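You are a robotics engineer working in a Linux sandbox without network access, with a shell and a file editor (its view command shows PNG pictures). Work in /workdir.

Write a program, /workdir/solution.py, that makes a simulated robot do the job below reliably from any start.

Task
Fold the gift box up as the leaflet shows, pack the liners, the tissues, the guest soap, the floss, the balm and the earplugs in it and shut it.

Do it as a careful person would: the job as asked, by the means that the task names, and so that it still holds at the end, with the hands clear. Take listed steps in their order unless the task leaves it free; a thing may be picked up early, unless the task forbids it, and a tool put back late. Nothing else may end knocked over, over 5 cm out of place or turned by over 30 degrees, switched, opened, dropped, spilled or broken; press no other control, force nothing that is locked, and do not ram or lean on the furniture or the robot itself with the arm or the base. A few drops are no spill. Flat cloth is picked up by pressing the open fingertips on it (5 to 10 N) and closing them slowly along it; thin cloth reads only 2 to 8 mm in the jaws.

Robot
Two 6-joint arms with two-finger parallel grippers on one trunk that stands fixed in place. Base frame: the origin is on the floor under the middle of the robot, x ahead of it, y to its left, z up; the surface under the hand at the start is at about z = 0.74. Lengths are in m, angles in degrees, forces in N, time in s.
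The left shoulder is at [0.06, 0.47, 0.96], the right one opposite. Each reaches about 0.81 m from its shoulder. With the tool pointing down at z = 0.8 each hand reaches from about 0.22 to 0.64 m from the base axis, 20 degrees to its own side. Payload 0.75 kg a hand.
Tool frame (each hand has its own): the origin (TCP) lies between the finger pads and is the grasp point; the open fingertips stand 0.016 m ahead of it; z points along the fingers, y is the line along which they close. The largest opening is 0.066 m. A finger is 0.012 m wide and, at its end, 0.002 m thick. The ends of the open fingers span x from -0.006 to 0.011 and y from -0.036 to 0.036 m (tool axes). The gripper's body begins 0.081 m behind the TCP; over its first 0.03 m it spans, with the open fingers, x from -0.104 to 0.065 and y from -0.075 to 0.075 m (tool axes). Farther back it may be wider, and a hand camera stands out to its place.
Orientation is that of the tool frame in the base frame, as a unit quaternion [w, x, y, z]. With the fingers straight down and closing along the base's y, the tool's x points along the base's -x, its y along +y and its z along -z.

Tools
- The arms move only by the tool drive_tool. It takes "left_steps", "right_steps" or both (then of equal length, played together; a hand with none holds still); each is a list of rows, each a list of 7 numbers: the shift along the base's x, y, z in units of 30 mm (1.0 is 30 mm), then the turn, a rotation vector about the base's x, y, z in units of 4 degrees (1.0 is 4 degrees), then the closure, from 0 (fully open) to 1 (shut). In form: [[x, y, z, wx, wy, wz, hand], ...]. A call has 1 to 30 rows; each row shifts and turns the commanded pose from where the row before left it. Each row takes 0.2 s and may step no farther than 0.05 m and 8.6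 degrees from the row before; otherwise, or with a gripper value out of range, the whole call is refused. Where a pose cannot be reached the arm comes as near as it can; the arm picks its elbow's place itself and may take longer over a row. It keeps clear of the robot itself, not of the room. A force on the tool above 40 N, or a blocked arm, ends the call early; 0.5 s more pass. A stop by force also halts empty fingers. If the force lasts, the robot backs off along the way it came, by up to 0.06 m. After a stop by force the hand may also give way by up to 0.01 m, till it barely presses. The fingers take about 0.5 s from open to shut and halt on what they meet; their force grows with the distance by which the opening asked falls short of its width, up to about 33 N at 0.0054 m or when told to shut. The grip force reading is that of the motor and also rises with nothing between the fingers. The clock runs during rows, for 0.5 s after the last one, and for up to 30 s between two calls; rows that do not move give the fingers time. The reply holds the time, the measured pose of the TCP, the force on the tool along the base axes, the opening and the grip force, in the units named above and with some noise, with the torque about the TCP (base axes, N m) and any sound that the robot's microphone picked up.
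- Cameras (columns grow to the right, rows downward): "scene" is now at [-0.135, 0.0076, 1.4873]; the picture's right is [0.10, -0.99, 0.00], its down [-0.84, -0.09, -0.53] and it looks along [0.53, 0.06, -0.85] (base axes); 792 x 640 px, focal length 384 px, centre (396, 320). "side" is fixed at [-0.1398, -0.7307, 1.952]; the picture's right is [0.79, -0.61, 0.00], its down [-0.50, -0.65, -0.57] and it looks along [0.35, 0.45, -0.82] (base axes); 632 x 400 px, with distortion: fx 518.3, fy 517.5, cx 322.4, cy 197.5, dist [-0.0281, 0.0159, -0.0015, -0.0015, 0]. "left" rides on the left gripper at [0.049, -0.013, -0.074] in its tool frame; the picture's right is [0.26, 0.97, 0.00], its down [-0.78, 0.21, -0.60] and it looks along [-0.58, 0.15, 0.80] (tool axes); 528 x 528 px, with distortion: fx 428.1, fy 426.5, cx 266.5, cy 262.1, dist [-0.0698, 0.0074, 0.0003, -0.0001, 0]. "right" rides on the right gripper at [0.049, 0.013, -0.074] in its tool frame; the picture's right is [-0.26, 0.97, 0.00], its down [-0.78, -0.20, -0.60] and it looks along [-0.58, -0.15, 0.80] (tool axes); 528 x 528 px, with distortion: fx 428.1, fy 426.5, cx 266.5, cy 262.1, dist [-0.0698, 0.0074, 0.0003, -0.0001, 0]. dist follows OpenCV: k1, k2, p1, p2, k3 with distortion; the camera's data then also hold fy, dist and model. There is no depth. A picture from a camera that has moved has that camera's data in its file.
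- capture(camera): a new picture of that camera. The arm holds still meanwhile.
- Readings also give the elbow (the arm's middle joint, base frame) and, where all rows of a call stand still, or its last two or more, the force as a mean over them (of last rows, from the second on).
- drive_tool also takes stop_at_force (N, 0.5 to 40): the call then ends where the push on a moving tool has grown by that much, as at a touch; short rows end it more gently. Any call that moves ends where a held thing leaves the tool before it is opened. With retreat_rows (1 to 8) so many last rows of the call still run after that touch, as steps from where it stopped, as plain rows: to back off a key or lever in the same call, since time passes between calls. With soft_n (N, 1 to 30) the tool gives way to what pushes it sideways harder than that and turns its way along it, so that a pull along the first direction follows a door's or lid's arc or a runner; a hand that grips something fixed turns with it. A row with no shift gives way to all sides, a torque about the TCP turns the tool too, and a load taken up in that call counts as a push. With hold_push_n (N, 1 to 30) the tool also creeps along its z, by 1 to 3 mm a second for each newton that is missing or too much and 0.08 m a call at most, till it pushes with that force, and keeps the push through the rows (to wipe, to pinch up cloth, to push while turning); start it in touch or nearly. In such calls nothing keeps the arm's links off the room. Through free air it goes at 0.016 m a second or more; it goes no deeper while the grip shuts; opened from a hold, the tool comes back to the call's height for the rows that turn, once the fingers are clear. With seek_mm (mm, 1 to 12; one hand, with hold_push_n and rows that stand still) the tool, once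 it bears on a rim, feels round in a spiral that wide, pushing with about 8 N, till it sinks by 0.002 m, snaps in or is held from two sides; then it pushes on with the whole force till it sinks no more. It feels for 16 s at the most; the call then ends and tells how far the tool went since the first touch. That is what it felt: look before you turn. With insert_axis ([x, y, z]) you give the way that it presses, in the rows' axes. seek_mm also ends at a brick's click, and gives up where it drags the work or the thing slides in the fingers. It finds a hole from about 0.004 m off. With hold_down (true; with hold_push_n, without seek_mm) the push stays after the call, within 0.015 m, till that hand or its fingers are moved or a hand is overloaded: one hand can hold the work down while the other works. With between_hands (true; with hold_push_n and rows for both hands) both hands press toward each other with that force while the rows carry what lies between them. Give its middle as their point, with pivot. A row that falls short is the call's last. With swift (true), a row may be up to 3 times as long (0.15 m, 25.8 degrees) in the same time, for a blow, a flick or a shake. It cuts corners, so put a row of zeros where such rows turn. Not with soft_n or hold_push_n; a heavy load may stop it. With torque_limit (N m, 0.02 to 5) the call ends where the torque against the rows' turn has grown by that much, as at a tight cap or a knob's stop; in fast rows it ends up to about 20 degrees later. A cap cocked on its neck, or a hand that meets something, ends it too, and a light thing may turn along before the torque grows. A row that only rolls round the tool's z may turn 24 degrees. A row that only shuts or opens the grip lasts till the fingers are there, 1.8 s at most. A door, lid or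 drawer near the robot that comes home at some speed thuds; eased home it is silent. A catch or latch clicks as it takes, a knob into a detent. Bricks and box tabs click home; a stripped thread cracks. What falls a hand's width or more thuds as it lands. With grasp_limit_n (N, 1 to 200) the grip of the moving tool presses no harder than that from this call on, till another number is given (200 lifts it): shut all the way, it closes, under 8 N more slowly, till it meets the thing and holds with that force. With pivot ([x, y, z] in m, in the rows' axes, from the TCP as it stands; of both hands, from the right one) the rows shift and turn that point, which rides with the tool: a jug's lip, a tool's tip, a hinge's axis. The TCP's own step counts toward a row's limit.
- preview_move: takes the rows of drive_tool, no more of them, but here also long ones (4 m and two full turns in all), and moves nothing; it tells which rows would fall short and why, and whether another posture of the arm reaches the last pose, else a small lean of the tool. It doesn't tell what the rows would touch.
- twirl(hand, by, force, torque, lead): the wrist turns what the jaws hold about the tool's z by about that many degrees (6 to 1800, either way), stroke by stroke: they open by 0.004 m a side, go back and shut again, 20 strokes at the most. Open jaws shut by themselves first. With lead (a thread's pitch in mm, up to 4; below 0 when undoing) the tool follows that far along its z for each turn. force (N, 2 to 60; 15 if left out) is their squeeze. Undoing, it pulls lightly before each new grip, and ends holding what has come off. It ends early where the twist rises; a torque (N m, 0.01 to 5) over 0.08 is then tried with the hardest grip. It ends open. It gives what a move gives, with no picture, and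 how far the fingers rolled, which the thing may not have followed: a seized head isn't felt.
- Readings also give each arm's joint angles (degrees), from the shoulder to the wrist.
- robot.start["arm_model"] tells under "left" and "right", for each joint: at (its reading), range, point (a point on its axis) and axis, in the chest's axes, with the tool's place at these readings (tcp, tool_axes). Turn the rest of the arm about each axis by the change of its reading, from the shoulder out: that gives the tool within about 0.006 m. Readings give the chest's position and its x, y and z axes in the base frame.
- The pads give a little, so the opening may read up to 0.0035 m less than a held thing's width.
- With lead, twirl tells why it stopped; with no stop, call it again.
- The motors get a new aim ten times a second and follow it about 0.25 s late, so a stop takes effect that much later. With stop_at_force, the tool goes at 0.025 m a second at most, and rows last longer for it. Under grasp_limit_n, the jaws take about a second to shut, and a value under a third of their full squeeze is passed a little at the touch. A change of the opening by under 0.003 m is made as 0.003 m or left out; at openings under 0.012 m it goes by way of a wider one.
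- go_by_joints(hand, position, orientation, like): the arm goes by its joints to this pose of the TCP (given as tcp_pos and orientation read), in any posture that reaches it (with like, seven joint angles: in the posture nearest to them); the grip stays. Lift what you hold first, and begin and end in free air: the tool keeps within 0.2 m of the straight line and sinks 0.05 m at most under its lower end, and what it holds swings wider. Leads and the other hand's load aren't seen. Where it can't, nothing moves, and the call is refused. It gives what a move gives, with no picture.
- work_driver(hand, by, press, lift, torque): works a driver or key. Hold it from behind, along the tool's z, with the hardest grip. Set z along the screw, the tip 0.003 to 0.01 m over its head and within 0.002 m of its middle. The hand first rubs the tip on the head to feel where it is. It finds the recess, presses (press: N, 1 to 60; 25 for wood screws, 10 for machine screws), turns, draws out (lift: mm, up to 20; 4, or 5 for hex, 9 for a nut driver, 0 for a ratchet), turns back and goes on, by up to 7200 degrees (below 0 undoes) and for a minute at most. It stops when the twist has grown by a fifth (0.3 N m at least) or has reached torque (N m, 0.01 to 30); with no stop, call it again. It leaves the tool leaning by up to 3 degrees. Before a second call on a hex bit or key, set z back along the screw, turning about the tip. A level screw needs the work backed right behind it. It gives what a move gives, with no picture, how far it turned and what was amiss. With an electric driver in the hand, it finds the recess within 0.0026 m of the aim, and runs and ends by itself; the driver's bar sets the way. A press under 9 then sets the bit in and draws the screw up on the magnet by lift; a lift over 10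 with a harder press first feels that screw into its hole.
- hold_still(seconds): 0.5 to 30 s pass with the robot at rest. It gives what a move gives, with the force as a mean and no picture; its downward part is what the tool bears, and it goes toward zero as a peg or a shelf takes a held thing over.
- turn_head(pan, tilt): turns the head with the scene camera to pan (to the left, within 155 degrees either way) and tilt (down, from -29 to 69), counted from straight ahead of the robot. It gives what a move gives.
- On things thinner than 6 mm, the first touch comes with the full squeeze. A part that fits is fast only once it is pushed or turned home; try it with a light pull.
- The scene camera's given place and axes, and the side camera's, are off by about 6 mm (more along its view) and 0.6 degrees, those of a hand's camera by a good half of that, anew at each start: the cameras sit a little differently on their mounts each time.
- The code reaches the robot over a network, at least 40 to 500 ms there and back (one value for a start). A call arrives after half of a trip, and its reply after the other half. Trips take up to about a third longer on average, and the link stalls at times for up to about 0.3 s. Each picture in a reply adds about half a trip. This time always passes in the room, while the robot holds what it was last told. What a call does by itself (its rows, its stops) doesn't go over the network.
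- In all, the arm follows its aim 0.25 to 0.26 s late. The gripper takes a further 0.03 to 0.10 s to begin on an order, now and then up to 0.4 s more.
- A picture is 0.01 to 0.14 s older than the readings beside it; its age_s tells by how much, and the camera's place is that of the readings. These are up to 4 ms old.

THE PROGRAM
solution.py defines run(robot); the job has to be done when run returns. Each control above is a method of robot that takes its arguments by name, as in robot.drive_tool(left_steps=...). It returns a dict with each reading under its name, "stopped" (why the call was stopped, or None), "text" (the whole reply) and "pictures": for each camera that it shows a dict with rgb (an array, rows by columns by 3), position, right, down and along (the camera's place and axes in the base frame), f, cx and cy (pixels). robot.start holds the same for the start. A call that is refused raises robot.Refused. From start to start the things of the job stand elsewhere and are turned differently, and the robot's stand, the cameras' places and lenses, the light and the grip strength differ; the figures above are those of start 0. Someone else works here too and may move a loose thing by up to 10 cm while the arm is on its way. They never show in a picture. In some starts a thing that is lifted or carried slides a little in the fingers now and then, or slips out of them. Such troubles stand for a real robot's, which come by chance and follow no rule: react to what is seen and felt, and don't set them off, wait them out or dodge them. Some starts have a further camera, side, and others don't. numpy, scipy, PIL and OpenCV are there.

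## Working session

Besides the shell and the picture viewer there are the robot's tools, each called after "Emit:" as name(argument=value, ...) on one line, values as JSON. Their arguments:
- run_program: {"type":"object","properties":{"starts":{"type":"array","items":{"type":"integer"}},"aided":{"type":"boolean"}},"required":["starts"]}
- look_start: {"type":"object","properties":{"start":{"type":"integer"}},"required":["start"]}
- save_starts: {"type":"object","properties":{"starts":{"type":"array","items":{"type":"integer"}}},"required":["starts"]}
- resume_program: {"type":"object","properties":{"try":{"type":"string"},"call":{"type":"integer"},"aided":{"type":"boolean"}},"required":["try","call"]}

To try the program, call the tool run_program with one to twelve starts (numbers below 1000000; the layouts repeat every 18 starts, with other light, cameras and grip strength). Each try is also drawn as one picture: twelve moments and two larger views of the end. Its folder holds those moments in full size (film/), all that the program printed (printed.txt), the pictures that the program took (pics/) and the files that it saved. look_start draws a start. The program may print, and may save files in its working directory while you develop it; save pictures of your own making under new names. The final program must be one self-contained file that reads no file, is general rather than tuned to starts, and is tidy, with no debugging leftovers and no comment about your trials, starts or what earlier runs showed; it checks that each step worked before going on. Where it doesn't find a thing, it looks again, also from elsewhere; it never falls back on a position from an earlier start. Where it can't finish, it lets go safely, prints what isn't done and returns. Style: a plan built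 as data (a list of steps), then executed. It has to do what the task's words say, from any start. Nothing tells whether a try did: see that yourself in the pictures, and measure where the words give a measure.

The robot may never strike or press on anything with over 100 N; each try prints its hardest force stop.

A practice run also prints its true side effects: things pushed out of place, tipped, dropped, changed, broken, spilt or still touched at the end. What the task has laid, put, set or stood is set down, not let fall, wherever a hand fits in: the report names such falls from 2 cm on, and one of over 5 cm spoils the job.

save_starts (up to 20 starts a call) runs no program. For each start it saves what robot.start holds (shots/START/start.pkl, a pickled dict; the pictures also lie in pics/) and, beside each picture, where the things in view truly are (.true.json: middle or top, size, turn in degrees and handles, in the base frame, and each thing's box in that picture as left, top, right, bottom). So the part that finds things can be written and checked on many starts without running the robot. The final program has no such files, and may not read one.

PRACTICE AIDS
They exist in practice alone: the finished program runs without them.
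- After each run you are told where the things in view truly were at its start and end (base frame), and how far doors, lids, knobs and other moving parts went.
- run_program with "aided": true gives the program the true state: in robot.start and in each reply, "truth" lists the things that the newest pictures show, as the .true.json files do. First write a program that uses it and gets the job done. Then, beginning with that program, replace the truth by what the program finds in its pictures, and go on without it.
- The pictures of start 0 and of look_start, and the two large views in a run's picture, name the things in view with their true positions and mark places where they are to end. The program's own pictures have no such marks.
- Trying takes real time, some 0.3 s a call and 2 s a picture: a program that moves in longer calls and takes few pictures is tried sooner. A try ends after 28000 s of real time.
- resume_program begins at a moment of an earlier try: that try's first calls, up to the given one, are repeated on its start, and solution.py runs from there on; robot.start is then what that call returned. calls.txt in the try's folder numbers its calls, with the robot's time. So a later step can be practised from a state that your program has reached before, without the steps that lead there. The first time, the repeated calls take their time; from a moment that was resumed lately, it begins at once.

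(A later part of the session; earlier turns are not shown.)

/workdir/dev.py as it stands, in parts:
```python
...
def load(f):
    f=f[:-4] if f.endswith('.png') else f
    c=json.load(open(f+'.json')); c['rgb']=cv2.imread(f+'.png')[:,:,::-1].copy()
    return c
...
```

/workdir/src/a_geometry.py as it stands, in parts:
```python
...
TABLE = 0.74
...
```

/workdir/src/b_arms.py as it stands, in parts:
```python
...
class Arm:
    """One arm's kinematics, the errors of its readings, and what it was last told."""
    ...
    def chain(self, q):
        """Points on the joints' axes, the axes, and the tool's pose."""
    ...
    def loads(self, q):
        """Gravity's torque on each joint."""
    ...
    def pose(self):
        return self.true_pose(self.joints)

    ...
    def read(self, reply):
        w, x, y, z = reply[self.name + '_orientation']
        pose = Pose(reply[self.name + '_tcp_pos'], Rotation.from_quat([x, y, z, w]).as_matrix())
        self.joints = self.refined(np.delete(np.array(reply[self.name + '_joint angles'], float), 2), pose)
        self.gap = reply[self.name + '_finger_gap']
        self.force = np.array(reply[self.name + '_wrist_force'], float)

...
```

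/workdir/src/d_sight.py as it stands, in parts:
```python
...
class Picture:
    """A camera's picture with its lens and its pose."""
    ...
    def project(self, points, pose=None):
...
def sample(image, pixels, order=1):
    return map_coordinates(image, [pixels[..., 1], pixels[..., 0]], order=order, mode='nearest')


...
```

```bash
cd /workdir && cat > t13.py <<'EOF'
import numpy as np,sys,glob
exec(open('src/a_geometry.py').read()); exec(open('src/b_arms.py').read())
np.set_printoptions(precision=2,suppress=True,linewidth=200)
D=np.vstack([np.loadtxt(f) for f in glob.glob('runs/*/rec.txt')])
E=[];T=[];Ld=[];S=[]
for r in D:
    a=Arm('left' if r[0]>0 else 'right'); qc=r[1:7]; q=r[7:13]; F=r[13:16]; M=r[16:19]
    pts,ax,tool=a.chain(q)
    tau=np.cross(ax,tool.p-pts)@F+ax@M
    E.append(qc-q);T.append(tau);Ld.append(a.loads(q));S.append(r[0])
E,T,Ld,S=map(np.array,(E,T,Ld,S))
for e,t,l,s in zip(E,T,Ld,S):
    if s<0: print(e,t,l)
print()
for e,t,l,s in list(zip(E,T,Ld,S))[:12]:
    if s>0: print(e,t,l)
for j in range(6):
    A=np.c_[-T[:,j],Ld[:,j]]
    c,*_=np.linalg.lstsq(A,E[:,j],rcond=None); print(j,c,np.std(A@c-E[:,j]))
EOF
python3 t13.py
```

```text
[ 0.07 -0.9  -0.35 -0.07  0.08  0.3 ] [ 0.3   0.49 -0.42  0.26 -0.57  0.04] [ 0.    2.79  3.3  -0.02  0.02  0.  ]
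[ 0.07 -0.9  -0.35 -0.07  0.08  0.3 ] [-0.09  0.23 -0.84 -0.   -0.68  0.04] [ 0.    2.79  3.3  -0.02  0.02  0.  ]
[ 0.14 -0.82 -0.41 -0.17  0.18  0.4 ] [-0.04  0.33 -0.24 -0.   -0.36  0.02] [ 0.    2.78  3.3  -0.02  0.03 -0.  ]
[ 0.21  0.02 -1.42 -0.1   0.6   0.37] [ 0.15  1.39  4.32 -0.3   2.97 -0.03] [ 0.    7.88  3.08 -0.07 -0.06  0.  ]
[ 0.12 -0.07 -0.45 -0.05  0.26  0.3 ] [ 0.19 -2.65 -2.19  0.15 -0.54  0.02] [ 0.    8.02  2.89 -0.06 -0.06  0.  ]
[ 0.16  0.81 -0.56 -0.03 -0.62  0.06] [-0.18 -5.4  -0.01 -0.14  2.4   0.07] [ 0.    8.04  2.86 -0.06 -0.06  0.  ]
[ 0.85 -2.21  0.36  0.39  0.35  0.06] [-2.41 -2.08 -6.25 -0.56 -4.11  0.03] [ 0.    7.89  2.82 -0.06 -0.04  0.  ]
[ 2.14 -2.01  0.26  1.08  0.6  -0.18] [-5.64 -2.43 -6.6  -1.57 -4.26  0.17] [ 0.    7.81  2.79 -0.05 -0.04  0.  ]
[ 2.17 -2.39  0.16  1.05  1.16 -0.11] [-6.36 -0.06 -4.65 -1.91 -4.01  0.25] [ 0.    7.79  2.78 -0.05 -0.04  0.  ]
[ 2.07 -2.7   0.36  1.    0.78 -0.26] [-5.27  0.03 -4.17 -1.57 -3.66  0.2 ] [ 0.    7.78  2.79 -0.05 -0.05  0.  ]
[ 2.08 -2.87  0.38  1.    0.93 -0.24] [-5.59  0.05 -4.49 -1.67 -3.9   0.2 ] [ 0.    7.77  2.8  -0.05 -0.05 -0.  ]
[ 2.06 -2.9   0.51  1.04  0.72 -0.29] [-5.44  0.27 -5.07 -1.67 -4.4   0.18] [ 0.    7.75  2.81 -0.05 -0.05 -0.  ]
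[ 2.07 -2.92  0.44  1.14  0.95 -0.31] [-5.61 -0.56 -5.58 -1.67 -4.46  0.22] [ 0.    7.73  2.81 -0.05 -0.05  0.  ]
[ 2.07 -2.8   0.33  1.11  1.05 -0.21] [-5.18 -0.17 -4.81 -1.58 -4.03  0.19] [ 0.    7.7   2.82 -0.05 -0.04  0.  ]
[ 0.25 -2.66  0.26  0.12  0.57 -0.04] [-0.23 -0.18 -3.86 -0.02 -3.12  0.01] [ 0.    7.65  2.82 -0.06 -0.05 -0.  ]
[ 0.16 -2.94  0.43  0.5  -0.21  0.05] [-0.82 -0.29 -4.23 -0.22 -3.02 -0.08] [ 0.    7.61  2.81 -0.06 -0.05  0.  ]
[ 0.1  -2.91  0.48  0.5  -0.26 -0.01] [-0.6  -0.63 -4.66 -0.13 -3.19 -0.08] [ 0.    7.56  2.8  -0.06 -0.05  0.  ]
[ 0.14 -3.    0.43  0.65 -0.2  -0.01] [-0.83 -0.86 -4.63 -0.22 -2.99 -0.06] [ 0.    7.5   2.78 -0.06 -0.05 -0.  ]
[-0.08 -0.58 -0.42  0.    0.13 -0.26] [0.38 1.27 4.26 0.04 2.82 0.08] [ 0.    7.91  2.88 -0.06 -0.06 -0.  ]

[ 0.2   0.03 -1.66 -0.02  0.21  0.04] [ 0.2   0.52  3.16 -0.1   2.05 -0.04] [ 0.    7.96  3.33 -0.04  0.35  0.  ]
[ 0.14 -0.59 -0.45 -0.11 -0.68  0.11] [-0.75  0.35  3.31 -0.1   2.08  0.07] [ 0.    8.19  3.11 -0.03  0.34  0.  ]
[ 0.03  1.   -0.43  0.11 -0.02  0.17] [ 0.83 -6.82 -0.47  0.01  1.06 -0.09] [ 0.    8.26  3.1  -0.03  0.37 -0.  ]
[ 0.01  0.94 -0.34  0.21  0.07  0.13] [ 0.24 -6.45 -1.1  -0.    0.63 -0.06] [ 0.    8.26  3.1  -0.03  0.37 -0.  ]
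[ 0.04  0.97 -0.42 -0.03  0.19  0.26] [ 0.29 -6.92 -1.44 -0.02  0.47 -0.08] [ 0.    8.26  3.1  -0.03  0.37 -0.  ]
[ 0.06  0.92 -0.33 -0.05  0.15  0.29] [ 0.2  -6.09 -1.32  0.02  0.42 -0.03] [ 0.    8.26  3.1  -0.03  0.37  0.  ]
0 [0.36 0.  ] 0.12609460067603653
1 [ 0.4  -0.25] 0.930167198697414
2 [ 0.15 -0.16] 0.22991077440737182
3 [ 0.6 -1.3] 0.15404702171731324
4 [0.14 0.63] 0.3357834299304099
5 [ 1.2 -0. ] 0.15422914766912144
```

```bash
cd /workdir && cat t10.py | head -40; cat src/d_sight.py; python3 - <<'EOF'
import json,glob
for i in range(18):
    T={}
    for f in glob.glob(f'shots/{i}/**/*.true.json',recursive=True):
        d=json.load(open(f)); d=d if isinstance(d,list) else d.get('things',d)
        for t in d: T[t['name']]=t
    b=T['gift box']; t=T['goods tray']
    print(i,b['centre'][:2],round((b['yaw']+360)%360-180),'tray',t['centre'][:2],t['yaw'],[ (k,v['centre'][:2],v.get('yaw')) for k,v in T.items() if not k.startswith('gift') and k not in('goods tray','liners','tissues','guest soap','floss','balm','earplugs')])
EOF
```

```text
exec(''.join(open(f'src/{n}.py').read() for n in('a_geometry','b_arms','c_box','d_sight')))
import pickle,json,glob,time
np.set_printoptions(precision=2,suppress=True,linewidth=200)
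def truth(i):
    T={}
    for f in glob.glob(f'/workdir/shots/{i}/pics/*.true.json'):
        for t in json.load(open(f))['things']: T[t['name']]=t
    return T
if __name__=='__main__':
  for i in range(18):
    d=pickle.load(open(f'shots/{i}/start.pkl','rb')); b=truth(i)['gift box']; t=time.time()
    p=Picture(d['pictures']['scene']); pose,sc=search_blank(p); m,miss=match_flat(p,pose,(6,3,2))
    print(i,(pose.p-b['centre'])[:2]*1e3,wrap(yaw_of(pose)-b['yaw']-180),round(sc,2),len(m[0]),round(miss,2),round(time.time()-t,1),end=' | ' if i%2==0 else '\n')
  for st in('16','6','13'):
    D=pickle.load(open(f'runs/003_start{st}/calib.pkl','rb')); d=pickle.load(open(f'shots/{st}/start.pkl','rb')); blank,_=search_blank(Picture(d['pictures']['scene']))
    arms=[Arm('left'),Arm('right')]; views=[]; fing={}; t=time.time()
    for arm in arms[::-1]:
        for e in [e for e in D['log'] if e['h']==arm.name][:8]:
            p=Picture(e['pic']); p.arm=arm; arm.read(e['r']); p.joints=arm.refined(arm.joints,p.given@arm.drawn_mount.inverse()); p.pose=arm.true_pose(p.joints)@arm.mount()
            n=sum(v[0].arm is arm for v in views)
            m,miss=match_flat(p,blank,(60,45,30,20,12,6,3,2) if n<2 else (25,12,6,3,2))
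            if miss<.4: views.append((p,m)); blank,ms=calibrate(arms,views,blank,fing)
            else: print('bad',miss)
        pics=[v[0] for v in views if v[0].arm is arm]; fing[arm]=(pics[0],match_fingers(arm,pics))
    blank,ms=calibrate(arms,views,blank,fing); b=D['T']['gift box']
    print(st,(blank.p-b['centre'])[:2]*1e3,wrap(yaw_of(blank)-b['yaw']-180),np.array(ms),time.time()-t); print(arms[0].errors,arms[1].errors,[np.median(np.abs(edge_misses(fing[a][0],a.mount(),fing[a][1]))) for a in arms])

# ------------------------------------------------------------------- sight

class Picture:
    """A camera's picture with its lens and its pose."""

    def __init__(self, data):
        self.rgb = np.asarray(data['rgb'])[..., :3].astype(np.float32)
        self.height, self.width = self.rgb.shape[:2]
        self.focal = np.array([data['f'], data.get('fy', data['f'])], float)
        self.centre = np.array([data['cx'], data['cy']], float)
        self.dist = np.array(data.get('dist', np.zeros(5)), float)
        axes = np.transpose([data['right'], data['down'], data['along']])
        self.given = self.pose = Pose(data['position'], Rotation.from_matrix(axes).as_matrix())
        self.arm = self.joints = None
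        soft = gaussian_filter(self.rgb, (0.6, 0.6, 0))
        self.bright = soft.max(2)
        self.red = 300 * (soft[..., 0] - soft[..., 1]) / (soft.sum(2) + 60)

    def project(self, points, pose=None):
        pose = pose or self.pose
        q = (np.asarray(points) - pose.p) @ pose.R
        depth = np.maximum(q[..., 2], 1e-3)
        x, y = np.clip(q[..., 0] / depth, -1.6, 1.6), np.clip(q[..., 1] / depth, -1.6, 1.6)
        k1, k2, p1, p2, k3 = self.dist
        r2 = x * x + y * y
        scale = 1 + r2 * (k1 + r2 * (k2 + r2 * k3))
        bent = np.stack([x * scale + 2 * p1 * x * y + p2 * (r2 + 2 * x * x),
                         y * scale + p1 * (r2 + 2 * y * y) + 2 * p2 * x * y], -1)
        return bent * self.focal + self.centre

    def on_plane(self, pixels, height):
        """Where the pixels' rays meet a level plane."""
        matrix = np.array([[self.focal[0], 0, self.centre[0]], [0, self.focal[1], self.centre[1]], [0, 0, 1]])
        flat = cv2.undistortPoints(np.asarray(pixels, float).reshape(-1, 1, 2), matrix, self.dist).reshape(-1, 2)
        rays = np.c_[flat, np.ones(len(flat))] @ self.pose.R.T
        return self.pose.p + rays * ((height - self.pose.p[2]) / np.minimum(rays[:, 2:], -1e-3))

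    def shows(self, pixels, margin=3):
        return np.all((pixels > margin) & (pixels < [self.width - 1 - margin, self.height - 1 - margin]), -1)

    def card_masks(self):
        """Pixels of the card's colour, and dark ones (the robot), behind which anything may be."""
        level = np.percentile(self.bright, 85)
        dark = cv2.morphologyEx((self.bright < 0.42 * level).astype(np.uint8), cv2.MORPH_OPEN, np.ones((5, 5)))
        red, green, blue = np.moveaxis(gaussian_filter(self.rgb, (1, 1, 0)), 2, 0)
        card = (self.red > 9) & (blue - green > -0.55 * (red - green)) & (dark == 0)
        return card, dark > 0


def sample(image, pixels, order=1):
    return map_coordinates(image, [pixels[..., 1], pixels[..., 0]], order=order, mode='nearest')


def find_steps(image, pixels, normals, reach, blind=None):
    """The steepest fall of an image along each normal: where it is and how steep."""
    offsets = np.arange(-reach - 1, reach + 1.01, 0.25)
    probes = pixels[:, None] + normals[:, None] * offsets[None, :, None]
    values = sample(image, probes)
    fall = values[:, :-4] - values[:, 4:]
    if blind is not None:
        fall = fall * (sample(blind, probes[:, 2:-2], 0) == 0)
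    best, peak = fall.argmax(1), fall.max(1)
    near = np.abs(np.arange(fall.shape[1]) - best[:, None]) < 8
    weight = np.clip(fall - 0.6 * peak[:, None], 0, None) * near
    shift = weight @ offsets[2:-2] / (weight.sum(1) + 1e-9)
    return pixels + normals * shift[:, None], peak


def search_blank(picture):
    """The flat blank's pose by trying its outline at every turn and place on the table, and the match."""
    cell = 4 * MM
    xs, ys = np.arange(-0.15, 1.0, cell), np.arange(-0.95, 0.7, cell)
    grid = np.stack([*np.meshgrid(xs, ys), np.full((len(ys), len(xs)), TABLE)], -1)
    pixels = picture.project(grid)
    card, dark = picture.card_masks()
    evidence = sample(np.where(card, 1.0, np.where(dark, 0.0, -1.0)), pixels) * picture.shows(pixels)
    mask, corner = flat_mask(cell, 0.025)
    shape = mask - 0.5 * (cv2.dilate(mask, np.ones((11, 11), np.uint8)) - mask)
    half, best = 92, (-np.inf, None)
    for yaw in np.arange(-180, 180, 3.0):
        R = rot_z(yaw)[:2, :2]
        template = cv2.warpAffine(shape.astype(np.float32), np.c_[R, R @ corner / cell + half], (2 * half + 1,) * 2)
        scores = cv2.matchTemplate(evidence.astype(np.float32), template, cv2.TM_CCORR)
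        _, score, _, (column, row) = cv2.minMaxLoc(scores)
        if score > best[0]:
            best = (score, on_table(xs[column + half], ys[row + half], yaw))
    return best[1], best[0] / mask.sum()


def match_flat(picture, blank, reaches):
    """Fits the camera's pose to the flat blank's edges. Gives the matches and their typical miss in pixels."""
    points, normals = FLAT_EDGES
    start = blank.inverse() @ picture.pose
    blind = cv2.dilate(picture.card_masks()[1].astype(np.uint8), np.ones((7, 7), np.uint8))
    change = np.zeros(6)

    def camera(v):
        return Pose(start.p + v[3:] * MM, from_vector(v[:3]) @ start.R)

    for reach in reaches:
        pixels = picture.project(points, camera(change))
        across = unit(picture.project(points + 1e-4 * normals, camera(change)) - pixels)
        found, peak = find_steps(picture.red, pixels, across, reach, blind)
        good = picture.shows(pixels, 5) & (peak > 3.5)
        if good.sum() < 25:
            return None, np.inf
        matches = points[good], found[good], across[good]

        def misses(v):
            return np.r_[edge_misses(picture, camera(v), matches), v[:3] * reach * 0.04, v[3:] * reach * 0.012]

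        change = least_squares(misses, change, loss='cauchy', f_scale=max(0.3, reach / 5), max_nfev=15).x
    return matches, np.median(np.abs(edge_misses(picture, camera(change), matches)))


def edge_misses(picture, camera, matches):
    points, found, across = matches
    return np.sum((picture.project(points, camera) - found) * across, 1)


def finger_edges():
    """Points on the open fingers' outline as a hand's camera sees it, with the outline's direction."""
    points, directions = [], []
    for s in (1, -1):
        far, near = np.array([-2.16, s * 33.14, 16.6]), np.array([7.36, s * 33.1, 16.4])
        outer = np.array([7.36, s * 36.96, 16.4])
        far_edge, outer_edge = np.array([-0.371, s * 0.105, -1]), np.array([0.201, s * 0.433, -1])
        points += [far + far_edge * t for t in np.linspace(3, 30, 10)]
        points += [far + (near - far) * t for t in np.linspace(0.15, 0.85, 8)]
        points += [outer + outer_edge * t for t in np.linspace(3, 14, 8)]
        directions += [s * far_edge] * 10 + [s * (far - near)] * 8 + [-s * outer_edge] * 8
    return np.array(points) * MM, unit(directions) * MM


def match_fingers(arm, pictures):
    """Finds the open fingers, the only thing that is dark in all of a hand's pictures."""
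    picture, brightest = pictures[0], np.max([p.bright for p in pictures], 0)
    points, directions = finger_edges()
    darkness = -np.minimum(brightest, 0.6 * np.percentile(brightest, 70))
    errors = arm.errors.copy()

    def outline(errors):
        pixels = picture.project(points, arm.mount(errors))
        along = unit(picture.project(points + 0.1 * directions, arm.mount(errors)) - pixels)
        return pixels, np.c_[-along[:, 1], along[:, 0]]

    shifts = np.stack(np.meshgrid(*[np.arange(-12, 12.1, 1.0)] * 3), -1).reshape(-1, 3)
    errors[9:12] = 0
    across = outline(errors)[1]
    tried = picture.project(points[None] - shifts[:, None] * MM, arm.mount(errors))
    errors[9:12] = shifts[np.argmax((sample(darkness, tried - 4 * across) - sample(darkness, tried + 4 * across)).sum(1))]
    for reach in (7, 4, 3):
        pixels, across = outline(errors)
        found, peak = find_steps(darkness, pixels, across, reach)
        good = picture.shows(pixels) & (peak > 10)
        matches = points[good], found[good], across[good]

        def misses(shift):
            return np.r_[edge_misses(picture, arm.mount(np.r_[errors[:9], shift]), matches), 0.05 * shift]

        errors[9:12] = least_squares(misses, errors[9:12], loss='cauchy', f_scale=max(0.5, reach / 4)).x
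    return matches


ERROR_SPREAD = np.array([1.2, 0.7, 0.8, 3.5, 2.0, 2.5, 0.25, 0.25, 0.25, 4.0, 4.0, 4.0, 3.0, 3.0, 2.0, 0.3, 0.3])


def calibrate(arms, views, blank, fingers):
    """Fits the arms' errors and the blank's pose to all matched hand pictures. Gives the pose and the misses."""
    first = np.array([blank.p[0] / MM, blank.p[1] / MM, yaw_of(blank)])
    bent = [picture.joints + FLEX * picture.arm.loads(picture.joints) for picture, _ in views]

    def view_misses(x):
        back = on_table(x[0] * MM, x[1] * MM, x[2]).inverse()
        errors = dict(zip(arms, x[3:].reshape(len(arms), -1)))
        ends = {arm: (back @ arm.base(errors[arm]), arm.mount(errors[arm])) for arm in arms}
        for (picture, matches), q in zip(views, bent):
            base, mount = ends[picture.arm]
            yield edge_misses(picture, base @ picture.arm.forward(q + errors[picture.arm][:6]) @ mount, matches)

    def misses(x):
        parts = [miss * min(1.0, np.sqrt(40 / len(miss))) for miss in view_misses(x)] + [(x[:3] - first) / [30, 30, 6]]
        for arm, errors in zip(arms, x[3:].reshape(len(arms), -1)):
            parts.append(errors / ERROR_SPREAD)
            if arm in fingers:
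                picture, matches = fingers[arm]
                parts.append(0.7 * edge_misses(picture, arm.mount(errors), matches))
        return np.concatenate(parts)

    x = least_squares(misses, np.r_[first, np.concatenate([arm.errors for arm in arms])], loss='soft_l1', max_nfev=20).x
    for arm, errors in zip(arms, x[3:].reshape(len(arms), -1)):
        arm.errors = errors
    return on_table(x[0] * MM, x[1] * MM, x[2]), [np.median(np.abs(miss)) for miss in view_misses(x)]

0 [0.419, -0.243] -12 tray [0.414, 0.154] -102.0 []
1 [0.377, -0.15] 19 tray [0.379, 0.2] -45.0 []
2 [0.41, -0.216] -33 tray [0.419, 0.124] -173.0 []
3 [0.428, -0.247] 5 tray [0.419, 0.103] -103.0 []
4 [0.311, -0.092] 17 tray [0.363, 0.234] 170.0 []
5 [0.36, -0.082] 37 tray [0.396, 0.287] 77.0 []
6 [0.397, -0.096] 21 tray [0.468, 0.228] 169.0 []
7 [0.329, -0.205] 0 tray [0.43, 0.102] -96.0 []
8 [0.451, -0.179] -30 tray [0.45, 0.21] -87.0 []
9 [0.34, -0.287] 14 tray [0.371, 0.108] 165.0 []
10 [0.386, -0.197] 15 tray [0.386, 0.093] -88.0 []
11 [0.344, -0.209] 28 tray [0.427, 0.167] 5.0 []Traceback (most recent call last):
  File "<stdin>", line 7, in <module>
KeyError: 'goods tray'
```

```bash
cd /workdir && cat > t14.py <<'EOF'
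exec(open('t10.py').read().split("if __name__")[0])
tiles=[]
for i in range(18):
    d=pickle.load(open(f'shots/{i}/start.pkl','rb')); p=Picture(d['pictures'].get('side') or d['pictures']['scene'])
    c=0.0036; xs=np.arange(0.85,0.0,-c); ys=np.arange(0.55,-0.75,-c)
    g=np.stack([*np.meshgrid(xs,ys,indexing='ij'),np.full((len(xs),len(ys)),TABLE)],-1); px=p.project(g).astype(np.float32)
    im=cv2.remap(p.rgb.astype(np.uint8),px[...,0],px[...,1],cv2.INTER_LINEAR).copy()
    P=lambda x,y:(int((0.55-y)/c),int((0.85-x)/c))
    for s in(1,-1):
        cv2.circle(im,P(0.06,0.47*s),int(0.6/c),(0,255,0),1); cv2.circle(im,P(0.06,0.47*s),int(0.72/c),(255,255,0),1)
    for x in (0.2,0.4,0.6): cv2.line(im,P(x,0.55),P(x,0.5),(255,0,0),1)
    cv2.putText(im,str(i),(3,15),0,0.6,(255,255,0),2); tiles.append(im)
tiles+=[tiles[0]*0]*2
cv2.imwrite('v/a.png',np.vstack([np.hstack(tiles[k:k+4]) for k in range(0,20,4)])[...,::-1])
EOF
python3 t14.py
```

```text
(no output)
```

View /workdir/v/a.png

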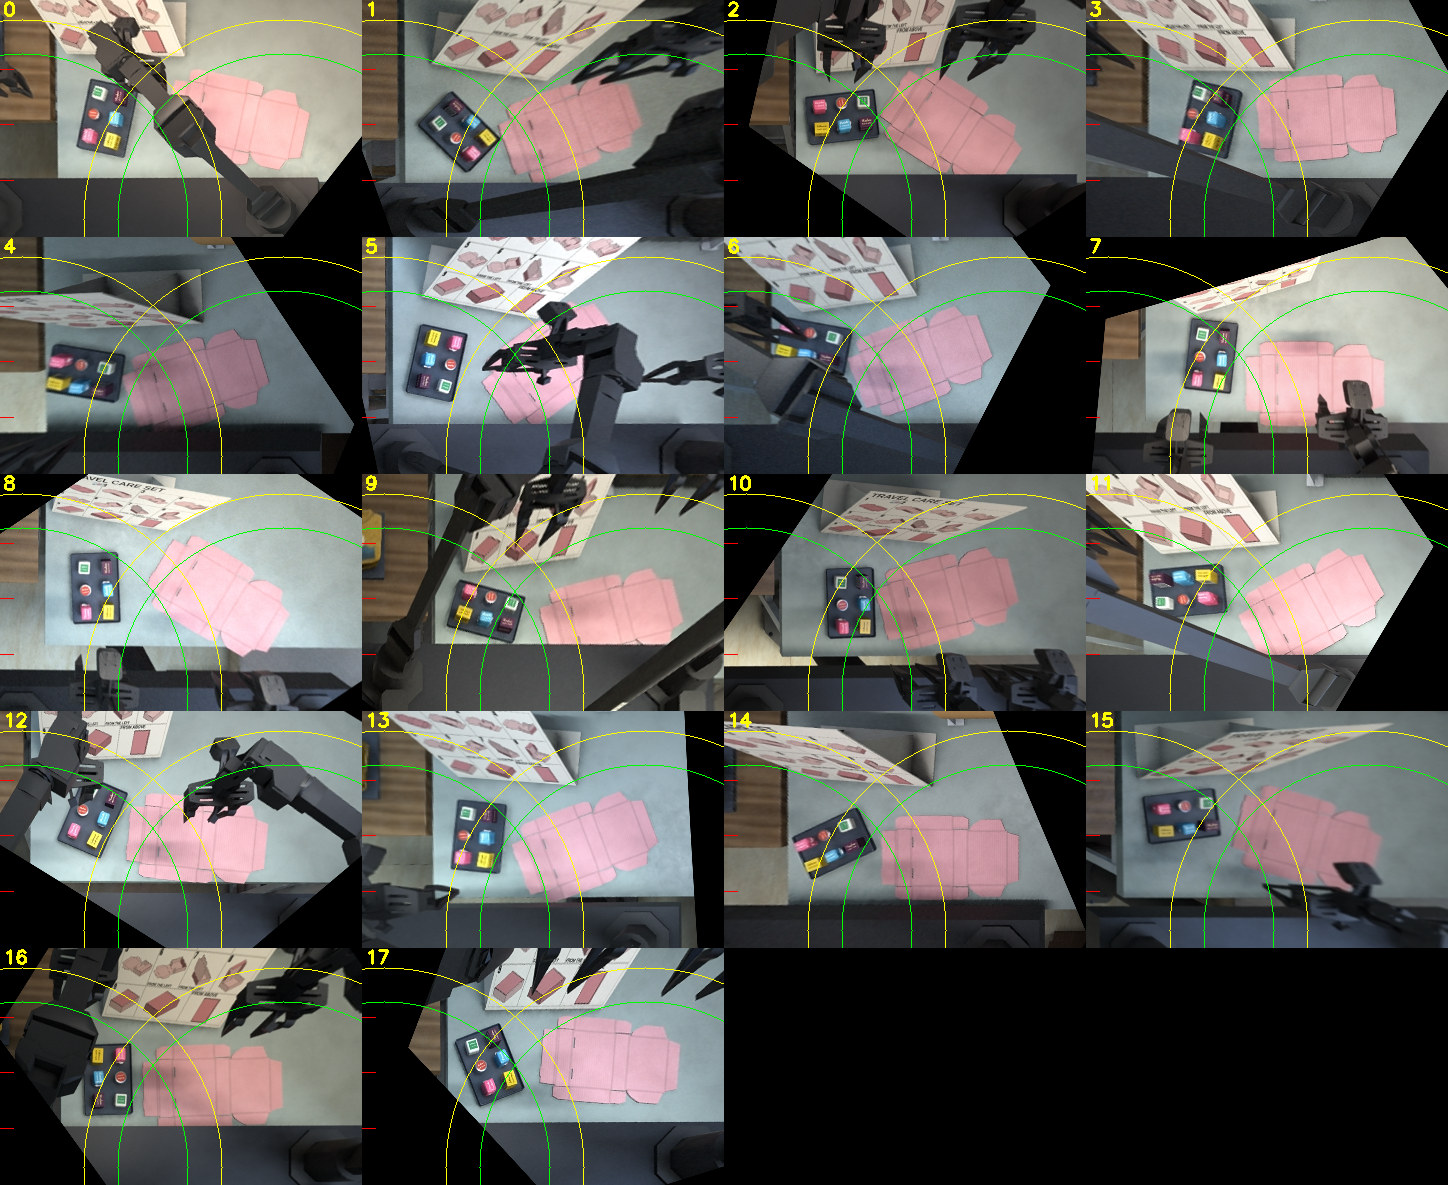

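```bash
cd /workdir && cat > t15.py <<'EOF'
exec(open('t10.py').read().split("if __name__")[0])
for i in range(18):
    d=pickle.load(open(f'shots/{i}/start.pkl','rb')); out=[]
    for c in('scene','side'):
        if c not in d['pictures']: continue
        p=Picture(d['pictures'][c]); xs=np.arange(0.0,0.45,0.001); E=[]
        for y in np.arange(-0.3,0.25,0.05):
            g=np.c_[xs,np.full(len(xs),y),np.full(len(xs),TABLE)]; b=sample(p.bright,p.project(g)); dd=b[4:]-b[:-4]; E.append(xs[2+dd.argmax()])
        out.append((c,p.pose.p[[0,2]].round(3).tolist(),round(float(np.median(E)),3)))
    print(i,out)
EOF
python3 t15.py
```

```text
0 [('scene', [-0.135, 1.487], 0.222), ('side', [-0.14, 1.952], 0.212)]
1 [('scene', [-0.146, 1.477], 0.211), ('side', [0.021, 1.508], 0.198)]
2 [('scene', [-0.133, 1.49], 0.224), ('side', [-0.11, 1.506], 0.224)]
3 [('scene', [-0.139, 1.49], 0.224), ('side', [-0.036, 1.372], 0.226)]
4 [('scene', [-0.152, 1.476], 0.236), ('side', [0.751, 1.368], 0.235)]
5 [('scene', [-0.143, 1.484], 0.224), ('side', [0.167, 1.692], 0.18)]
6 [('scene', [-0.136, 1.49], 0.215), ('side', [0.114, 1.488], 0.189)]
7 [('scene', [-0.139, 1.483], 0.227), ('side', [0.87, 1.581], 0.185)]
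8 [('scene', [-0.128, 1.497], 0.232), ('side', [0.871, 1.592], 0.222)]
9 [('scene', [-0.128, 1.496], 0.23), ('side', [-0.727, 1.872], 0.239)]
10 [('scene', [-0.126, 1.5], 0.224), ('side', [0.801, 1.718], 0.195)]
11 [('scene', [-0.127, 1.5], 0.218), ('side', [0.0, 1.43], 0.201)]
12 [('scene', [-0.134, 1.488], 0.248), ('side', [-0.003, 1.653], 0.238)]
13 [('scene', [-0.125, 1.501], 0.232), ('side', [0.375, 1.624], 0.162)]
14 [('scene', [-0.133, 1.489], 0.229), ('side', [0.642, 1.421], 0.175)]
15 [('scene', [-0.124, 1.502], 0.221), ('side', [0.731, 1.731], 0.18)]
16 [('scene', [-0.141, 1.482], 0.232), ('side', [-0.022, 1.57], 0.211)]
17 [('scene', [-0.136, 1.486], 0.224), ('side', [-0.082, 1.36], 0.224)]
```

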